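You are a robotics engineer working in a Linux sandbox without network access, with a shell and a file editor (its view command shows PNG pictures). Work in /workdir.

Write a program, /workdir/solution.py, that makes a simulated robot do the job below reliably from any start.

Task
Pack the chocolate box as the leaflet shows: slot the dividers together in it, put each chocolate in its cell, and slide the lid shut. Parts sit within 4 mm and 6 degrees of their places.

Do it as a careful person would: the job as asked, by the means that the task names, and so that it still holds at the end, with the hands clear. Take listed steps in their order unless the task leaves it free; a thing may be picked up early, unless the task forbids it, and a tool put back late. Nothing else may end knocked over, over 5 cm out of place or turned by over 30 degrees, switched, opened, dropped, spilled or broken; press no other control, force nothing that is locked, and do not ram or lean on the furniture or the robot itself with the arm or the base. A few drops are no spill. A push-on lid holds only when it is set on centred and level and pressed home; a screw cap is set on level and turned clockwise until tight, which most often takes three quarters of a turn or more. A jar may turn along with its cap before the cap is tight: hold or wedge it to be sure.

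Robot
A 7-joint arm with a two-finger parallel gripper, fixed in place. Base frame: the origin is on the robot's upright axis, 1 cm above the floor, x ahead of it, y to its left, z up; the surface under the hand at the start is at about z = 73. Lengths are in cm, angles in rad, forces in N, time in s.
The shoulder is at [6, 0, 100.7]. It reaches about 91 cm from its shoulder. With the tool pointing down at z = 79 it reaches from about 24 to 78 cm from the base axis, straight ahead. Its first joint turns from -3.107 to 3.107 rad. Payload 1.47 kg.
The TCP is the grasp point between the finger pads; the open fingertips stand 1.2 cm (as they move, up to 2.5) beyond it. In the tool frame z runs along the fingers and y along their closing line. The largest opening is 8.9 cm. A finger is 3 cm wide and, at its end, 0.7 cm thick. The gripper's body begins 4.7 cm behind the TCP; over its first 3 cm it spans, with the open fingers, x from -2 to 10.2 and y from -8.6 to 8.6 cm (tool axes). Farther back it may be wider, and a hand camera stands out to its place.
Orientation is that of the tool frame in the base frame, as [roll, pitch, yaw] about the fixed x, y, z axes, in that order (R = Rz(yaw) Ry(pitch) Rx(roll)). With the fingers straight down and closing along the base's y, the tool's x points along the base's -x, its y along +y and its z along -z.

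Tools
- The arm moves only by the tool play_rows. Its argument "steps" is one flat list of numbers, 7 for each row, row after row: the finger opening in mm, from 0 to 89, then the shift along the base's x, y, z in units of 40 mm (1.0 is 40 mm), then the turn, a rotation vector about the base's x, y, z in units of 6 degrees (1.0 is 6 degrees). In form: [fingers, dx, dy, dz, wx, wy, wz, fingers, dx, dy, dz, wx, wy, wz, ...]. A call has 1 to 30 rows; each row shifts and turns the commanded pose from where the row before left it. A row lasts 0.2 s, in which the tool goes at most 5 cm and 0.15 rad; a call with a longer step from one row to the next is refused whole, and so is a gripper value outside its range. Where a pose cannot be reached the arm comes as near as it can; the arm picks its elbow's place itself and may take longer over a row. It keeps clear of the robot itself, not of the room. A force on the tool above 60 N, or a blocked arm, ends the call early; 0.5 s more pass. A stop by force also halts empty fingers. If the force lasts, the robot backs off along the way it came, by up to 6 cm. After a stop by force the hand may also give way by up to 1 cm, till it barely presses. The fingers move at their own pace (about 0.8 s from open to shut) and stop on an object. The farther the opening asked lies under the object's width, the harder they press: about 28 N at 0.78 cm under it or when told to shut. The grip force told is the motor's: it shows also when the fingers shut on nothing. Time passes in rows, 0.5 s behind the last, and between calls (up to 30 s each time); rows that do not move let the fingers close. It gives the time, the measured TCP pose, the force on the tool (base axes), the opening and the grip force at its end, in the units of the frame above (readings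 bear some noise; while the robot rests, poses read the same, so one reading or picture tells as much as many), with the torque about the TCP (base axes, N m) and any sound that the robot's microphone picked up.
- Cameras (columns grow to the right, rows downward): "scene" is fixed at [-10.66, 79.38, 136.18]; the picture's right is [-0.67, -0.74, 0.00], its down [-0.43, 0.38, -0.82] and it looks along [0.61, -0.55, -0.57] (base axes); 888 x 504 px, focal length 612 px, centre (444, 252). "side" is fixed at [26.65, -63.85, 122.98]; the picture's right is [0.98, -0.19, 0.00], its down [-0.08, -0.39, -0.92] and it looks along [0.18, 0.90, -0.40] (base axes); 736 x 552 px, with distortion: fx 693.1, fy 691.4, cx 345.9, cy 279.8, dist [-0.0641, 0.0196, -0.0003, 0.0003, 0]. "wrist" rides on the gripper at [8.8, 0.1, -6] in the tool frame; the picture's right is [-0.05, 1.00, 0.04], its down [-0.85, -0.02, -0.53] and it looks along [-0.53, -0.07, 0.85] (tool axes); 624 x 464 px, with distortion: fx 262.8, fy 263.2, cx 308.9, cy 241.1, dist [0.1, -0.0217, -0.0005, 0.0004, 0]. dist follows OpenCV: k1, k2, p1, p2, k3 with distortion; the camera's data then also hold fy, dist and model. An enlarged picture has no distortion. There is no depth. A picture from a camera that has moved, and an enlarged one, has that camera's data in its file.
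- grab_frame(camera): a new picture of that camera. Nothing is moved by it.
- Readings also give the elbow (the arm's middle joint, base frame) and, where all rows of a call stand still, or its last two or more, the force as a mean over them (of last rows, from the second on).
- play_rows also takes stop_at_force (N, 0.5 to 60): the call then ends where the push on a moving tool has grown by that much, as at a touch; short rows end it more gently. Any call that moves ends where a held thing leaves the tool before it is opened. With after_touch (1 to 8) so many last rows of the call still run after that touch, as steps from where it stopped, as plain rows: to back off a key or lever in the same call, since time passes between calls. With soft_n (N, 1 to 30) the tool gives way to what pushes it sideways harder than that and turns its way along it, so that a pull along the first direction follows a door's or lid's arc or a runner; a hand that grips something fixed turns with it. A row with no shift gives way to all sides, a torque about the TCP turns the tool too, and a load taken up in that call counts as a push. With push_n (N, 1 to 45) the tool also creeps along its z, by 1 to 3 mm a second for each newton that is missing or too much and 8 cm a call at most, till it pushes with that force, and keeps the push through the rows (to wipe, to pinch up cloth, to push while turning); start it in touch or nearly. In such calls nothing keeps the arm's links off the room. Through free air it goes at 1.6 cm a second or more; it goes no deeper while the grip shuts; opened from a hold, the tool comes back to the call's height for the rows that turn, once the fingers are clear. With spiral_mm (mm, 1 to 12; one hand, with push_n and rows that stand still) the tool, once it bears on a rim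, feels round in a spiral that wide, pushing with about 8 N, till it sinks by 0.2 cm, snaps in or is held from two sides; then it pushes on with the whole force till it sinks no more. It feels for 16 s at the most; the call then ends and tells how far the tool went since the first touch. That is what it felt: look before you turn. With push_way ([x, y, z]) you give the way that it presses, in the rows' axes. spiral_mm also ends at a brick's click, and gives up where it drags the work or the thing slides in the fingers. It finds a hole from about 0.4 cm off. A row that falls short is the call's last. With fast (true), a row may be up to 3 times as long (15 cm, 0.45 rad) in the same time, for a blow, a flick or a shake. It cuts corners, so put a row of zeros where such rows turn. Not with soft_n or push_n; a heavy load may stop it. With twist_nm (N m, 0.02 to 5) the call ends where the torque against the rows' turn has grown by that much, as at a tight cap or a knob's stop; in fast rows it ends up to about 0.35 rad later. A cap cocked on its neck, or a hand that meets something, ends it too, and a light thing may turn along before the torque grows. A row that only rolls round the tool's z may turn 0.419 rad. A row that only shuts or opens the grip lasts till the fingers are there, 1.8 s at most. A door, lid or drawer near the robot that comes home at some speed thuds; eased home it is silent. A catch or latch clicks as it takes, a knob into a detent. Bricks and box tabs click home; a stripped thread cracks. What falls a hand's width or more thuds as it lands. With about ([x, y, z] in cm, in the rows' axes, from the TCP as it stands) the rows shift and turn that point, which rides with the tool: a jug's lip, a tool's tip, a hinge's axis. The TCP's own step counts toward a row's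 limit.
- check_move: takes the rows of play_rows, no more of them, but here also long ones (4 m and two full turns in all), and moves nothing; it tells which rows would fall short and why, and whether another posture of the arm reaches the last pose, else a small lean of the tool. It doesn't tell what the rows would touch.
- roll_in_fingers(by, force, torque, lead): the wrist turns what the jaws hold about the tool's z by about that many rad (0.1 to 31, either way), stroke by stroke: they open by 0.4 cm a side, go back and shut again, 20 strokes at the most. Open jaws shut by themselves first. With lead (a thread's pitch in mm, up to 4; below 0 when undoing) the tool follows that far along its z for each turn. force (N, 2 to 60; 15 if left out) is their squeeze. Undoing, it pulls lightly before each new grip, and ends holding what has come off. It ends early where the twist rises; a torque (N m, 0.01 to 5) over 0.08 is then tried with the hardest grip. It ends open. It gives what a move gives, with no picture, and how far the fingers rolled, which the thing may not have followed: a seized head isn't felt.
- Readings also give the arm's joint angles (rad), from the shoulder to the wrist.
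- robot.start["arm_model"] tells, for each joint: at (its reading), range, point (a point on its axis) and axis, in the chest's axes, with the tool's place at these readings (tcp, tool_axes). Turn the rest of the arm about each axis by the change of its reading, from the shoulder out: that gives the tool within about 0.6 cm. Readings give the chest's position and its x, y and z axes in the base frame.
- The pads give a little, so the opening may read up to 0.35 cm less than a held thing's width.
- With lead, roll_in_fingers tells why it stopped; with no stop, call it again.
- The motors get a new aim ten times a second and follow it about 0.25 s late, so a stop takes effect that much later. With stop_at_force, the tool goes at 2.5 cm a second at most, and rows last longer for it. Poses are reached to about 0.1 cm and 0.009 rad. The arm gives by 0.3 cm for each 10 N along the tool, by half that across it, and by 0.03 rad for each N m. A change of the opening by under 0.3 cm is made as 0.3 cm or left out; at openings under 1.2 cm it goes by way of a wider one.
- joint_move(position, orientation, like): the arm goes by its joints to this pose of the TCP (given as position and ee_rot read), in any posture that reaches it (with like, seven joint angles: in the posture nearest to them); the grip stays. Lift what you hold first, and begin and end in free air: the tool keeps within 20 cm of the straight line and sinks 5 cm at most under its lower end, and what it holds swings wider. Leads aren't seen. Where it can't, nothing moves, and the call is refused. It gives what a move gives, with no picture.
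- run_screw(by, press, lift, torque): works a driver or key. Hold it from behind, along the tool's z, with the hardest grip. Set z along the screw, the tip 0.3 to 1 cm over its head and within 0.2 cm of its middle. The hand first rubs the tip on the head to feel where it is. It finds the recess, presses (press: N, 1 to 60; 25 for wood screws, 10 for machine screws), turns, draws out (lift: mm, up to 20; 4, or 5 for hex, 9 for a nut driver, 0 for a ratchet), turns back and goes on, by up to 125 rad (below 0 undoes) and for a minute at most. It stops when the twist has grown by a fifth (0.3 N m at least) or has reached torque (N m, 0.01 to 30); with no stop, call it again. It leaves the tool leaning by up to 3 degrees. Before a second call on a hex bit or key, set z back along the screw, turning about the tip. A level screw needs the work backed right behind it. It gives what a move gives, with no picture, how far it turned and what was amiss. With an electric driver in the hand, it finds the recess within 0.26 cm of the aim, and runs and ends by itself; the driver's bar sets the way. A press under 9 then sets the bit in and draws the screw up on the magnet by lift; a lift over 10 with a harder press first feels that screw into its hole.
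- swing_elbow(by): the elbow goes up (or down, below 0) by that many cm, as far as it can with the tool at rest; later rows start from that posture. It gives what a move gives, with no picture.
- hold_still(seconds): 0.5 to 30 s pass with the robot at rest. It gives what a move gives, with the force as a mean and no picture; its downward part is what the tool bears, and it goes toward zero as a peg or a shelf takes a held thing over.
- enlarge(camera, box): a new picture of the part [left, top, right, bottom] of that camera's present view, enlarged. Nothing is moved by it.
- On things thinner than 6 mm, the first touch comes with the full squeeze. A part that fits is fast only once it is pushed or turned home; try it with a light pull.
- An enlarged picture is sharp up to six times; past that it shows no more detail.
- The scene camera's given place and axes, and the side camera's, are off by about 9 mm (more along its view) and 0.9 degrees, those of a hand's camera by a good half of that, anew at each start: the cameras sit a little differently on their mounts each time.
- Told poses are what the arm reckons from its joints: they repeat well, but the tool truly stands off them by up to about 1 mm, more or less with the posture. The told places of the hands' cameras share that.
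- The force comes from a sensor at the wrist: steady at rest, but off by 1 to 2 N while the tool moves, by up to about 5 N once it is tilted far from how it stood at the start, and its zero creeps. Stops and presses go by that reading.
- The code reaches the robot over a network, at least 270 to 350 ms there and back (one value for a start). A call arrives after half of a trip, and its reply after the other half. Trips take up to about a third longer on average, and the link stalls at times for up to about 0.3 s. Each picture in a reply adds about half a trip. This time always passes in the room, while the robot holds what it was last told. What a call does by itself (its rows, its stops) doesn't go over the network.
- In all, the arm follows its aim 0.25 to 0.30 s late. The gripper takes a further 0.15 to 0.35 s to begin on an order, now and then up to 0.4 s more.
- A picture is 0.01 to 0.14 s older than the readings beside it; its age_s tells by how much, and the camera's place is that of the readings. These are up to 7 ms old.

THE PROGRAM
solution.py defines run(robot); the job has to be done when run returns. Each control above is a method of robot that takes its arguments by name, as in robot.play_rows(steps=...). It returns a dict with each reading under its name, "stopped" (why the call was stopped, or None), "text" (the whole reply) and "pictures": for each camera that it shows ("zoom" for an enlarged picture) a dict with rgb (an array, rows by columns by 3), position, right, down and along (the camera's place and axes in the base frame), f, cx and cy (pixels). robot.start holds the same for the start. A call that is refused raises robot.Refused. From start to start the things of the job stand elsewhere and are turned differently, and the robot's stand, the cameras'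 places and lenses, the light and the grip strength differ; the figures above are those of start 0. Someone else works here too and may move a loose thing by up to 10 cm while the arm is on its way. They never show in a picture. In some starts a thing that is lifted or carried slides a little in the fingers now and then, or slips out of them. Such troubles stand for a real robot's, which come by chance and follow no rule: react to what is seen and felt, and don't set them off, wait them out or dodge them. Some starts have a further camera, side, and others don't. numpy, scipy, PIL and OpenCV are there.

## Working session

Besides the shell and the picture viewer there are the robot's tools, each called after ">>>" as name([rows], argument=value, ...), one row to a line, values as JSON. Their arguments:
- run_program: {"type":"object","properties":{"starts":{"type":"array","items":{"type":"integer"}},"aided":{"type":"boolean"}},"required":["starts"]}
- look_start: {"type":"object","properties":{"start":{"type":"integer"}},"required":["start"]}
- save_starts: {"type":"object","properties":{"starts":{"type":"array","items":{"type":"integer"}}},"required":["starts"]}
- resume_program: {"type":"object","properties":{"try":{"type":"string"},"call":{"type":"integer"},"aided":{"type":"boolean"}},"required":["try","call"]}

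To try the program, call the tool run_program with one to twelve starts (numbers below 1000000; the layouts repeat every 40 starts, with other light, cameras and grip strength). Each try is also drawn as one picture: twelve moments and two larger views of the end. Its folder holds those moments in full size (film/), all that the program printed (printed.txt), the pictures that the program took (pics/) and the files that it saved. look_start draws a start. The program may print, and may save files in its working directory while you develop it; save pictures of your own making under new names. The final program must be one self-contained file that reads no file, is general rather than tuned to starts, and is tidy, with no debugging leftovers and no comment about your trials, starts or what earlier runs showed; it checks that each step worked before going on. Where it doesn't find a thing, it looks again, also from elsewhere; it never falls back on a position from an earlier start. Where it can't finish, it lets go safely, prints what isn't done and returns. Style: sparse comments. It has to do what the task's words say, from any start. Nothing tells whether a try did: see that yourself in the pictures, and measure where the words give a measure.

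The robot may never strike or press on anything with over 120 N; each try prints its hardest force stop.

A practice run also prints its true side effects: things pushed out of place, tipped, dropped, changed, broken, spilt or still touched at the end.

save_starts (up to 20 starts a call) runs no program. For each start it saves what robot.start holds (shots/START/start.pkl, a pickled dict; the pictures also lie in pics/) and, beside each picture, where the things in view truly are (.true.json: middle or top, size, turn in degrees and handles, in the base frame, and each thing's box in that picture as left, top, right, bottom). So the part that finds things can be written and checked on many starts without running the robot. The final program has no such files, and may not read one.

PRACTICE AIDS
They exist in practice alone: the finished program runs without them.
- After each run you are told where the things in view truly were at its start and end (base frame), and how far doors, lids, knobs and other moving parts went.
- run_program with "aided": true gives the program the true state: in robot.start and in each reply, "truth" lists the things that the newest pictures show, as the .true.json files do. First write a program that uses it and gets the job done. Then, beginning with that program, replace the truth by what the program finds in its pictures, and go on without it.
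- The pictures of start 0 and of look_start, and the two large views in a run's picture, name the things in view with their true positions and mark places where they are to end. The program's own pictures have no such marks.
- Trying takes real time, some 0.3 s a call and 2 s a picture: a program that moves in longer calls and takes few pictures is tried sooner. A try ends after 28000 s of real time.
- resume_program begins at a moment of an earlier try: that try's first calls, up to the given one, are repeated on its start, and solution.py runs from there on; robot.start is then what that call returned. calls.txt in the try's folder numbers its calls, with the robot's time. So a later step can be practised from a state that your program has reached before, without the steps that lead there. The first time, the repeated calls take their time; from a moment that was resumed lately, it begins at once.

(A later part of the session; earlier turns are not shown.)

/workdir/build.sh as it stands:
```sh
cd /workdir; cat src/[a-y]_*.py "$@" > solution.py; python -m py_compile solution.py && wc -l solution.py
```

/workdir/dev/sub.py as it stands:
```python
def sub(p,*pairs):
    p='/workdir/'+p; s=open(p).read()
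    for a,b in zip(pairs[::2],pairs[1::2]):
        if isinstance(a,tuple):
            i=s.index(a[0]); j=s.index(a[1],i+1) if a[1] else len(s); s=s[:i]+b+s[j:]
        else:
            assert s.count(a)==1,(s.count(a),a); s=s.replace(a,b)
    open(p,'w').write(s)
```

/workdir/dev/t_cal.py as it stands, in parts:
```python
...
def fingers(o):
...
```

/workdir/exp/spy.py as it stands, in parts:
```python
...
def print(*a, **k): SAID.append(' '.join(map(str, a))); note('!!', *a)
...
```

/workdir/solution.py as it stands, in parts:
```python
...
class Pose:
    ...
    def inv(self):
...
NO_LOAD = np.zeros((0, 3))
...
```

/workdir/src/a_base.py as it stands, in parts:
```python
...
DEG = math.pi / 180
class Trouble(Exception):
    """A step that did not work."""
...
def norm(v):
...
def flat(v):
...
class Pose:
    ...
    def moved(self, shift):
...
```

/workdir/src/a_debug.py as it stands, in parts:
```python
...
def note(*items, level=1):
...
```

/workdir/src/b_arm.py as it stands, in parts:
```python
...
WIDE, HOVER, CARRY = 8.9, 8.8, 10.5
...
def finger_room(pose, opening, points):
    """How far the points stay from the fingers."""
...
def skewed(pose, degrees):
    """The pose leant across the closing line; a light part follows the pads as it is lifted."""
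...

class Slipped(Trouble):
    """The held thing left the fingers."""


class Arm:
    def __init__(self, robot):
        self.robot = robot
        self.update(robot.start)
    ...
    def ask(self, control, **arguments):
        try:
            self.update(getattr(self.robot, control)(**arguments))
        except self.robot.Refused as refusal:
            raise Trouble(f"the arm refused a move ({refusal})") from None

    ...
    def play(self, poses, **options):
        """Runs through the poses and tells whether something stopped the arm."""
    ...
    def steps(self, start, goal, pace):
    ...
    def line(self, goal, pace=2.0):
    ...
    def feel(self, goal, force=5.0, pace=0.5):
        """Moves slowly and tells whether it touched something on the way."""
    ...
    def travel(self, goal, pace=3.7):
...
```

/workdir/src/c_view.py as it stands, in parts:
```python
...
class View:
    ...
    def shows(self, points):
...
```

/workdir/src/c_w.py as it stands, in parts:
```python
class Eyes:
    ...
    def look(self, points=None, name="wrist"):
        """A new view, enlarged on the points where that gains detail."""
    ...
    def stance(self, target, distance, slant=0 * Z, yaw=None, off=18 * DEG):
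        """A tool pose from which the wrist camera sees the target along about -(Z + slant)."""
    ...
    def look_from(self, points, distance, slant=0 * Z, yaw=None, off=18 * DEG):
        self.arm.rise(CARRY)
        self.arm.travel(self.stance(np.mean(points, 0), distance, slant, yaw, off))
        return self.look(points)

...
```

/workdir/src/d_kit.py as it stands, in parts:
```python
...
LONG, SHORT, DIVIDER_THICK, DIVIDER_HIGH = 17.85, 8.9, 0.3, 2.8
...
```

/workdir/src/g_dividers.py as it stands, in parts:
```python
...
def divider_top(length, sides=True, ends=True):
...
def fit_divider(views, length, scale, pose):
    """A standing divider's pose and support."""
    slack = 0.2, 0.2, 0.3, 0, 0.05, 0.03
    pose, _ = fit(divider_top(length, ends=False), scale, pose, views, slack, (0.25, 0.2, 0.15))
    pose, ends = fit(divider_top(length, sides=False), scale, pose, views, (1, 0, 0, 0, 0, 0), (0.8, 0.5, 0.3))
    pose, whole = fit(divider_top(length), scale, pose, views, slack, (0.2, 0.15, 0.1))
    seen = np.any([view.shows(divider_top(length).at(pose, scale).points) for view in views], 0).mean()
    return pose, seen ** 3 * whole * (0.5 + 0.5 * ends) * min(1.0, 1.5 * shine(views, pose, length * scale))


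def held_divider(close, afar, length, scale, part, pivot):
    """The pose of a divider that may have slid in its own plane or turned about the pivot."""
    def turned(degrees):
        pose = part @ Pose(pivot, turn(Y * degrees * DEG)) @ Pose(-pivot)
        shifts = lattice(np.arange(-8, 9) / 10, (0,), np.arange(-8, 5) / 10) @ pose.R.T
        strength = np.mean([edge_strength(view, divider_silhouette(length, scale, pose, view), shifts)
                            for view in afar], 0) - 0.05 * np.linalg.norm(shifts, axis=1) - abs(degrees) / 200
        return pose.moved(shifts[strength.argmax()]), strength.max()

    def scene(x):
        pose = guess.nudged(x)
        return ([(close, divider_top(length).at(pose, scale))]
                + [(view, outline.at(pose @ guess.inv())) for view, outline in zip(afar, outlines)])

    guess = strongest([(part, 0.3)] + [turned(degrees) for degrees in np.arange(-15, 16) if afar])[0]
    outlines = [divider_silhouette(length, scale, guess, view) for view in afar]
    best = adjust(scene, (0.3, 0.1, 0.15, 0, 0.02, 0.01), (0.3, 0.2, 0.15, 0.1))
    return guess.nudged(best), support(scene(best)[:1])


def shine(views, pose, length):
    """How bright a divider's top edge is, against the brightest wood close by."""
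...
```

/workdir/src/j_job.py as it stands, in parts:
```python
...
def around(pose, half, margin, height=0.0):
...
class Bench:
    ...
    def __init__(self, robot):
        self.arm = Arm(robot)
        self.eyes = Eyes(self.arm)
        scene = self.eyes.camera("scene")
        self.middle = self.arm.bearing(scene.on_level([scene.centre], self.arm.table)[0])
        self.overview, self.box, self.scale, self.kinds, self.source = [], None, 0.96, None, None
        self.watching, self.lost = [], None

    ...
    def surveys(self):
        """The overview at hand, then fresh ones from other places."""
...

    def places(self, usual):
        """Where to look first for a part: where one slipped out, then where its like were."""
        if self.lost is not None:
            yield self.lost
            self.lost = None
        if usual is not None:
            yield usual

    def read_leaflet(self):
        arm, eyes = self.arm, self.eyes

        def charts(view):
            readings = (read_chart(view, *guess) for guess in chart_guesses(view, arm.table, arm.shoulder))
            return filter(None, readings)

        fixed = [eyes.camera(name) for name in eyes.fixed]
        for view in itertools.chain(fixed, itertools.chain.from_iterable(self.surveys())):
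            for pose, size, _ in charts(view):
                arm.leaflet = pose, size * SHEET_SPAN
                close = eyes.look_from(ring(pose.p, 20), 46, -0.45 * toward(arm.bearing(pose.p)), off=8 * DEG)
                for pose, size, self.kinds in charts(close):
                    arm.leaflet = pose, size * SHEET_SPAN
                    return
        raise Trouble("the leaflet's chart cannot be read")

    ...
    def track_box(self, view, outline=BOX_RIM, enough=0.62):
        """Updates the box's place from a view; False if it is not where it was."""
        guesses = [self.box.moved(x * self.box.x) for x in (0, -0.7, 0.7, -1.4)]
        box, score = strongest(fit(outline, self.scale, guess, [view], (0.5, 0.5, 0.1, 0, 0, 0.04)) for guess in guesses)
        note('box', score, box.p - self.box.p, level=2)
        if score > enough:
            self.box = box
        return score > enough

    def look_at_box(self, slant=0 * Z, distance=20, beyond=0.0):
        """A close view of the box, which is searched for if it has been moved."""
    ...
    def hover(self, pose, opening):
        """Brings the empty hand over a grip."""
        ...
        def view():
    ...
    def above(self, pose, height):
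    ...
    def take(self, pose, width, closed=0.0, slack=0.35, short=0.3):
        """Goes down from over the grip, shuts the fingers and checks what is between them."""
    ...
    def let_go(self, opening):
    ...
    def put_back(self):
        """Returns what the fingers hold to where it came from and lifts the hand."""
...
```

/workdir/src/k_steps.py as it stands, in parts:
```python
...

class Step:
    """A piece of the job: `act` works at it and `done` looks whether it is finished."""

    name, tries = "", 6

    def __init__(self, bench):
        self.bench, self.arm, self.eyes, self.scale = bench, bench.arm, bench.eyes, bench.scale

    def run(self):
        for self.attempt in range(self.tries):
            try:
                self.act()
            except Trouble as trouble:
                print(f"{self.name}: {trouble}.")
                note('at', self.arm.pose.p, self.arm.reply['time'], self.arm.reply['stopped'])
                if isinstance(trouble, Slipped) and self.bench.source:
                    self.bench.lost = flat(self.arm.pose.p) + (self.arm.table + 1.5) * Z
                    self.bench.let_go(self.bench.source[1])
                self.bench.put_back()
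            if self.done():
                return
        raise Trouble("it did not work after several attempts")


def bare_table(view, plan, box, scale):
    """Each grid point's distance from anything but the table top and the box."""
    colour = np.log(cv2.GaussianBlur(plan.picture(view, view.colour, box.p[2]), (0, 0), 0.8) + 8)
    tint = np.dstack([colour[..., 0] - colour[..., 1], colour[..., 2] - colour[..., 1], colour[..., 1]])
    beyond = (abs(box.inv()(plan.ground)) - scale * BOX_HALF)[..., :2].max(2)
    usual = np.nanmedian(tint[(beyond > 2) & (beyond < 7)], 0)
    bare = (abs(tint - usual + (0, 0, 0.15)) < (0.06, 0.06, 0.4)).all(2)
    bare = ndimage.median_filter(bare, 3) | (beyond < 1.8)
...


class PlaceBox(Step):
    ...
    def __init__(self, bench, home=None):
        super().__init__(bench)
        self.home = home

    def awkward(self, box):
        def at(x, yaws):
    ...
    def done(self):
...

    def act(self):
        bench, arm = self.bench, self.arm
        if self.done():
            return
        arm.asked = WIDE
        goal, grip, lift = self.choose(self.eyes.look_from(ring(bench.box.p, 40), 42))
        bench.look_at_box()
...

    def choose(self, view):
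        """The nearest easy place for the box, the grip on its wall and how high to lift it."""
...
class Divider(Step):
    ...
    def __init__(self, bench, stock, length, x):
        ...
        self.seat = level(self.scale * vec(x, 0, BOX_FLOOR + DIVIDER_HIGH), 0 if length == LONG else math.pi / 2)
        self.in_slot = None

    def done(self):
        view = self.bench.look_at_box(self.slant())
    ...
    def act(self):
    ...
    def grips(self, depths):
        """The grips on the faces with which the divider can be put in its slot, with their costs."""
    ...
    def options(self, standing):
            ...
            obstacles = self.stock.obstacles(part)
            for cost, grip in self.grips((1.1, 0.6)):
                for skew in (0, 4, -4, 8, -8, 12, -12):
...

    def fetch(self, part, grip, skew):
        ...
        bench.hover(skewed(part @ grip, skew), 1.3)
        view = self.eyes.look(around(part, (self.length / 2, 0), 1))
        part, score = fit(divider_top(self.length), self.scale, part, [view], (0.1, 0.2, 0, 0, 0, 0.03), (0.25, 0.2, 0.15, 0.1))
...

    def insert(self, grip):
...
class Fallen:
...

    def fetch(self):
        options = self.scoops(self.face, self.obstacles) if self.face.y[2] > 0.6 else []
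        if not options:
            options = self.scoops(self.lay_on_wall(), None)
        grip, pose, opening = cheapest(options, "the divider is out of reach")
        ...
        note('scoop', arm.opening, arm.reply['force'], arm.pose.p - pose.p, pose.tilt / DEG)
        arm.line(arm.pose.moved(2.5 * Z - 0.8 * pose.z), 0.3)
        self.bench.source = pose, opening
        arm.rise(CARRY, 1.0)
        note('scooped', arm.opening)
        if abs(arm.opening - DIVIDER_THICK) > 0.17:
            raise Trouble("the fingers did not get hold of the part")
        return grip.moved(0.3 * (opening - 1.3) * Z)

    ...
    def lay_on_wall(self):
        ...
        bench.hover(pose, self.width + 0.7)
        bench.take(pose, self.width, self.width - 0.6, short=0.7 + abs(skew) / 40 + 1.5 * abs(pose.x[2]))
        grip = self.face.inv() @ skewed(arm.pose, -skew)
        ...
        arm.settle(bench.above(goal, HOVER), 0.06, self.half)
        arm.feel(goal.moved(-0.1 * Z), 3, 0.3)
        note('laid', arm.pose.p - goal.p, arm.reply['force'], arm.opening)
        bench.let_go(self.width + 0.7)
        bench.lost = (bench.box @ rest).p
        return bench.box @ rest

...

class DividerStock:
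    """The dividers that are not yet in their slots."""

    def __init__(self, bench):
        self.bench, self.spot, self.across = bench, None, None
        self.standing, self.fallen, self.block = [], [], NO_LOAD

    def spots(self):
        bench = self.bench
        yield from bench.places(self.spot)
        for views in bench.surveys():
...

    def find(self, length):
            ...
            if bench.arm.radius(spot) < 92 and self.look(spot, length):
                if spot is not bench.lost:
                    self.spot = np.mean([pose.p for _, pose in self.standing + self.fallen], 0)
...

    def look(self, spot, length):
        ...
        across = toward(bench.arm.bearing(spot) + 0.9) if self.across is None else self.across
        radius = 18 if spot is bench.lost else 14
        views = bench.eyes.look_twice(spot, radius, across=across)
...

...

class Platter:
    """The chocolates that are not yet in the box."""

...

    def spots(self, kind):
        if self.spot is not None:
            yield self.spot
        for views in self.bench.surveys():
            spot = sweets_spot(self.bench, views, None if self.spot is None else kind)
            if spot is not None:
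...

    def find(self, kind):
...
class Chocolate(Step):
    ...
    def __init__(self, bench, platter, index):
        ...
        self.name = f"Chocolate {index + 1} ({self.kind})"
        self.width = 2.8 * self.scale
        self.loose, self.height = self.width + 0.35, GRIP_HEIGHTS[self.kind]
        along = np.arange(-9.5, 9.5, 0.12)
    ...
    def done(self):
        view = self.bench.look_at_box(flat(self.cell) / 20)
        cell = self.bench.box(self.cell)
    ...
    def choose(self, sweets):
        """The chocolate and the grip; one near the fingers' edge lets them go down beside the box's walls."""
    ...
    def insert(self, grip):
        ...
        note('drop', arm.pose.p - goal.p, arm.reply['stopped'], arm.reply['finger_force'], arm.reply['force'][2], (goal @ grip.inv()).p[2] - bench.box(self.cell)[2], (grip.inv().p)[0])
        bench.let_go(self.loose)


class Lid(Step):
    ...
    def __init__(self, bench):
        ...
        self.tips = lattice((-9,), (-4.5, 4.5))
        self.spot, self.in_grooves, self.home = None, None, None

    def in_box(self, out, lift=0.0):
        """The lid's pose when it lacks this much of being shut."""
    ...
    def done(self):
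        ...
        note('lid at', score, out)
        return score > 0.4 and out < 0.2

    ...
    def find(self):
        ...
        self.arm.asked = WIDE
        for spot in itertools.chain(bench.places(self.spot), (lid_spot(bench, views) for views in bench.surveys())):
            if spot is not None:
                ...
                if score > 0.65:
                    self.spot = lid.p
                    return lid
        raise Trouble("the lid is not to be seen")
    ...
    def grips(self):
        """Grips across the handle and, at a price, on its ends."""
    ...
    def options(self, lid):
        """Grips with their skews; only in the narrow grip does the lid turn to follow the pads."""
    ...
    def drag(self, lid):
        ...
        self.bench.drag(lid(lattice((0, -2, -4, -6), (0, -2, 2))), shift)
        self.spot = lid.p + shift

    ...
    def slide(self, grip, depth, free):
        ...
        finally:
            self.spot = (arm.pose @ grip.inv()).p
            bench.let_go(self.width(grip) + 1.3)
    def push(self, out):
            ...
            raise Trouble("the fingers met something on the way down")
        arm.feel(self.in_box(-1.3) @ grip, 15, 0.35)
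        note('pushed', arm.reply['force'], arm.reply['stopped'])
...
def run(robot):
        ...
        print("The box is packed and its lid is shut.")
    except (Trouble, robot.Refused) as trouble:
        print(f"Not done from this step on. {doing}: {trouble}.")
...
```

View /workdir/viz/m.png

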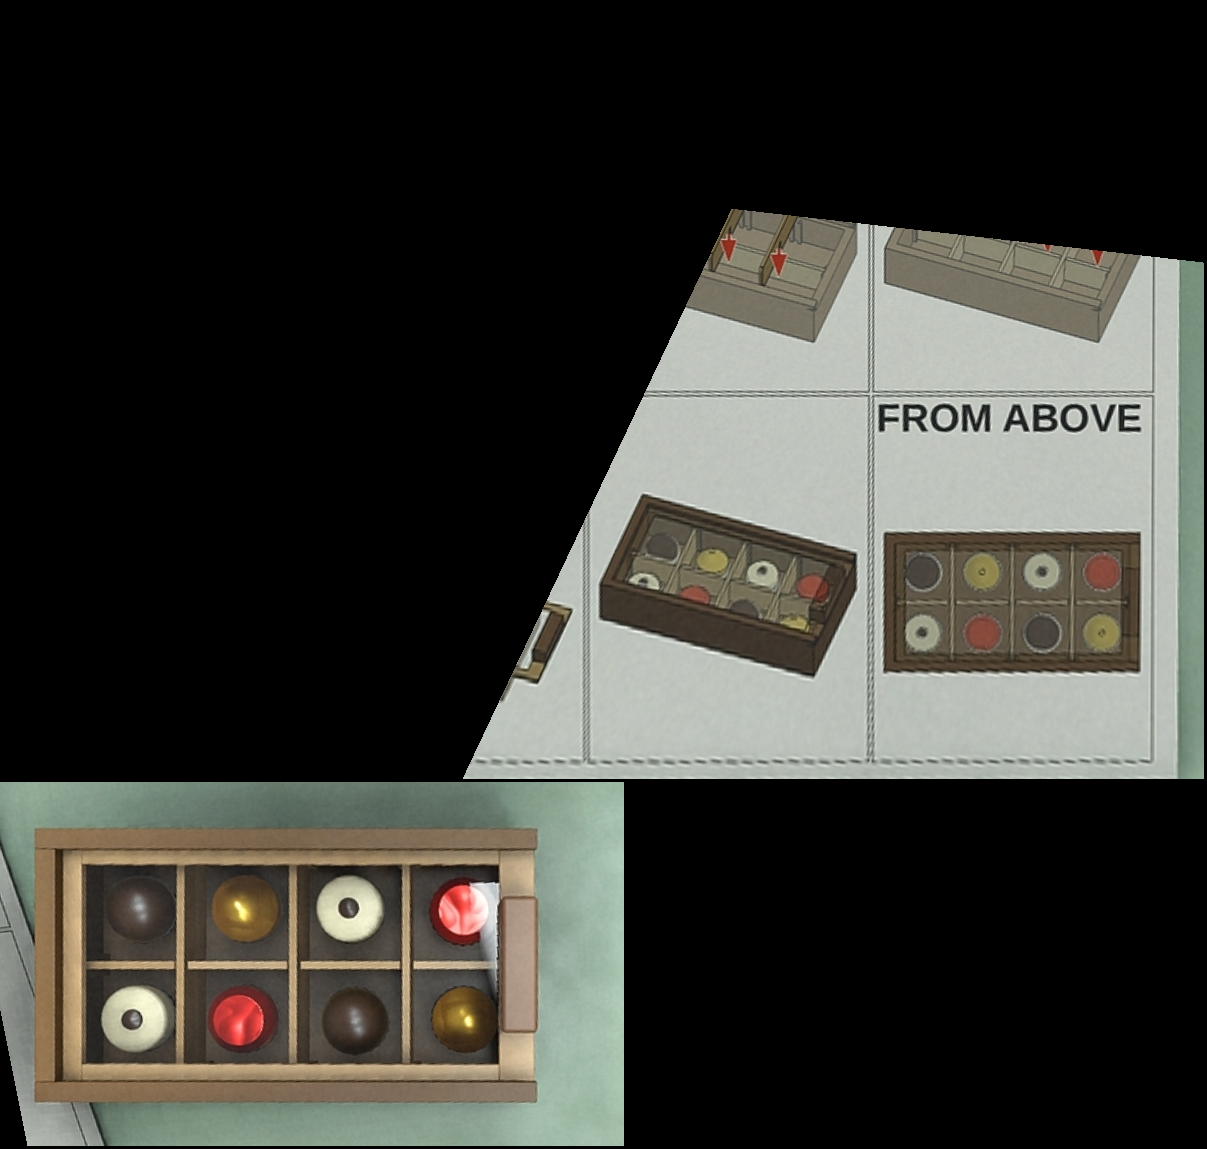

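```bash
cd /workdir; cat > /tmp/e.py <<'E'
import sys; sys.path.insert(0,'dev')
from sub import sub
sub('src/b_arm.py',
'''class Slipped(Trouble):
    """The held thing left the fingers."""
''','''class Slipped(Trouble):
    """The held thing left the fingers."""


class Unreached(Trouble):
    """The arm found no way to a pose."""
''',
'raise Trouble(f"the arm refused a move','raise Unreached(f"the arm refused a move')
sub('src/c_w.py',
'''        self.arm.travel(self.stance(np.mean(points, 0), distance, slant, yaw, off))
''','''        with suppress(Unreached):
            self.arm.travel(self.stance(np.mean(points, 0), distance, slant, yaw, off))
''')
sub('src/g_dividers.py',
('    seen = np.any([view.shows(divider_top','\n\ndef held_divider'),
'''    sightings = sum(view.shows(divider_top(length).at(pose, scale).points) for view in views)
    seen = np.mean(sightings > 0) ** 3 * min(1.0, 2.5 * np.mean(sightings > 1))
    return pose, seen * whole * (0.5 + 0.5 * ends) * min(1.0, 1.5 * shine(views, pose, length * scale))
''')
sub('src/j_job.py','for x in (0, -0.7, 0.7, -1.4)]','for x in (0, -0.7, 0.7, -1.4, -2.1, -2.8)]')
sub('src/k_steps.py',
('    def run(self):\n        for self.attempt','\n\ndef bare_table'),
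'''    def run(self):
        for self.attempt in range(self.tries + 1):
            try:
                if self.attempt and self.done():
                    return
                if self.attempt < self.tries:
                    self.act()
            except Trouble as trouble:
                print(f"{self.name}: {trouble}.")
                note('at', self.arm.pose.p, self.arm.reply['time'], self.arm.reply['stopped'])
                if isinstance(trouble, Slipped) and self.bench.source:
                    self.bench.lost = flat(self.arm.pose.p) + (self.arm.table + 1.5) * Z
                    self.bench.let_go(self.bench.source[1])
                self.bench.put_back()
        raise Trouble("it did not work after several attempts")
''',
'''        self.bench, self.arm, self.eyes, self.scale = bench, bench.arm, bench.eyes, bench.scale
''','''        self.bench, self.arm, self.eyes, self.scale = bench, bench.arm, bench.eyes, bench.scale
        self.attempt = 0
''',
"        self.in_slot = None\n\n    def done","        self.in_slot, self.tried = None, []\n\n    def done",
("            for cost, grip in self.grips((1.1, 0.6)):","        view = self.eyes.look(around(part"),
'''            misses = sum(norm(part.p - spot) < 0.3 for spot in self.tried)
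            for (cost, grip), opening in itertools.product(self.grips((1.1, 0.6)), (1.3, 0.8)):
                for skew in sorted(range(-20, 21, 4), key=abs):
                    pose = skewed(part @ grip, skew)
                    effort = self.arm.effort(pose, self.bench.above(pose, HOVER))
                    room = finger_room(pose, opening, obstacles)
                    if math.isfinite(effort) and room > 0.05:
                        cost += effort + abs(skew) / 2 + 8 * max(0, 0.35 - room) + 4 * (misses + (opening < 1))
                        options.append((cost, (part, grip, skew, opening)))
                        break
        return options

    def fetch(self, part, grip, skew, opening):
        bench = self.bench
        note('grip', grip.p, grip.tilt / DEG, skew, opening, level=2)
        self.tried.append(part.p)
        bench.hover(skewed(part @ grip, skew), opening)
''',
'''        arm.line(arm.pose.moved(2.5 * Z - 0.8 * pose.z), 0.3)
        self.bench.source = pose, opening
''','''        self.bench.source = pose, opening
        arm.play(arm.steps(arm.pose, arm.pose.moved(2.8 * Z - 0.8 * pose.z), 0.3))
''',
'''        if abs(arm.opening - DIVIDER_THICK) > 0.17:
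            raise Trouble("the fingers did not get hold of the part")
''','''        if arm.opening < 0.12:
            raise Slipped("the fingers did not get hold of the part")
''',
'bench.take(pose, self.width, self.width - 0.6, short=0.7 + abs(skew) / 40 + 1.5 * abs(pose.x[2]))',
'bench.take(pose.moved(-0.5 * Z), self.width, self.width - 0.6, short=1.2 + abs(skew) / 40 + 1.5 * abs(pose.x[2]))',
'arm.feel(goal.moved(-0.1 * Z), 3, 0.3)','arm.feel(goal.moved(-0.3 * Z), 3, 0.3)',
'''        if self.spot is not None:
            yield self.spot
        for views in self.bench.surveys():
            spot = sweets_spot''','''        yield from self.bench.places(self.spot)
        for views in self.bench.surveys():
            spot = sweets_spot''',
'''        self.width = 2.8 * self.scale
''','''        self.width, self.still_needed, self.released = 2.8 * self.scale, bench.kinds[index:].count(self.kind), False
''',
'view = self.bench.look_at_box(flat(self.cell) / 20)','view = self.bench.look_at_box(flat(self.cell) / 20, 18 + 2 * self.attempt)',
'''    def act(self):
        self.insert(self.fetch())
''','''    def act(self):
        sweets = self.platter.find(self.kind)
        if self.released and [kind for kind, _ in sweets].count(self.kind) < self.still_needed:
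            raise Trouble("the chocolate is not seen to sit right in its cell")
        self.insert(self.fetch(*self.choose(sweets)))
''',
'''    def fetch(self):
        bench = self.bench
        part, grip = self.choose(self.platter.find(self.kind))
''','''    def fetch(self, part, grip):
        bench = self.bench
''',
"        bench.let_go(self.loose)\n","        self.released = True\n        bench.let_go(self.loose)\n",
"self.spot, self.in_grooves, self.home = None, None, None","self.spot, self.in_grooves, self.home, self.pushes = None, None, None, 0",
"return score > 0.4 and out < 0.2","return score > 0.4 and out < 0.1 + 0.02 * self.pushes",
"arm.feel(self.in_box(-1.3) @ grip, 15, 0.35)","arm.feel(self.in_box(-1.6) @ grip, 15, 0.35)\n        self.pushes += 1",
('    except (Trouble, robot.Refused) as trouble:',None),
'''    except Exception as trouble:
        print(f"Not done from this step on. {doing}: {trouble}.")
    with suppress(Trouble):
        bench.put_back()
''')
E
python /tmp/e.py && bash build.sh exp/spy.py
```

```text
2173 solution.py
```

```bash
cd /workdir; cat > /tmp/e.py <<'E'
import sys,re; sys.path.insert(0,'dev')
from sub import sub
sub('src/j_job.py',"self.watching, self.lost = [], None","self.watching = []",
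('    def places(self, usual):','    def read_leaflet'),'')
sub('src/k_steps.py',
'class Step:\n','''class Stock:
    """Where to look first for parts of one sort: where one slipped out, then where they were."""

    def __init__(self, bench):
        self.bench, self.spot, self.lost = bench, None, None

    def places(self):
        if self.lost is not None:
            yield self.lost
            self.lost = None
        if self.spot is not None:
            yield self.spot


class Step:
''',
'''    def __init__(self, bench):
        self.bench, self.arm, self.eyes, self.scale = bench, bench.arm, bench.eyes, bench.scale
        self.attempt = 0
''','''    def __init__(self, bench, stock=None):
        self.bench, self.arm, self.eyes, self.scale = bench, bench.arm, bench.eyes, bench.scale
        self.stock, self.attempt = stock or Stock(bench), 0
''',
'self.bench.lost = flat(self.arm','self.stock.lost = flat(self.arm',
'''        super().__init__(bench)
        self.stock, self.length = stock, length
''','''        super().__init__(bench, stock)
        self.length = length
''',
'bench.lost = (bench.box @ rest).p','self.step.stock.lost = (bench.box @ rest).p',
'class DividerStock:','class DividerStock(Stock):',
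'''        self.bench, self.spot, self.across = bench, None, None
        self.standing, self.fallen, self.block = [], [], NO_LOAD
''','''        super().__init__(bench)
        self.across, self.standing, self.fallen, self.block = None, [], [], NO_LOAD
''',
'yield from bench.places(self.spot)','yield from self.places()',
'spot is not bench.lost','spot is not self.lost','spot is bench.lost','spot is self.lost',
('class Platter:','    def spots(self, kind)'),'''class Platter(Stock):
    """The chocolates that are not yet in the box."""

''',
'yield from self.bench.places(self.spot)','yield from self.places()',
'''        super().__init__(bench)
        self.platter, self.kind, self.cell = platter, bench.kinds''','''        super().__init__(bench, platter)
        self.kind, self.cell = bench.kinds''',
'self.platter.find','self.stock.find',
"self.spot, self.in_grooves, self.home, self.pushes = None, None, None, 0","self.in_grooves, self.home, self.pushes = None, None, 0",
'bench.places(self.spot), (lid_spot','self.stock.places(), (lid_spot',
'self.spot = lid.p\n','self.stock.spot = lid.p\n','self.spot = lid.p + shift','self.stock.spot = lid.p + shift',
'self.spot = (arm.pose @ grip.inv()).p','self.stock.spot = (arm.pose @ grip.inv()).p')
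E
python /tmp/e.py && bash build.sh exp/spy.py; python -m pyflakes solution.py 2>&1 | head; grep -n 'bench.lost\|bench.places' solution.py
```

```text
2176 solution.py
python3.13: No module named pyflakes
```

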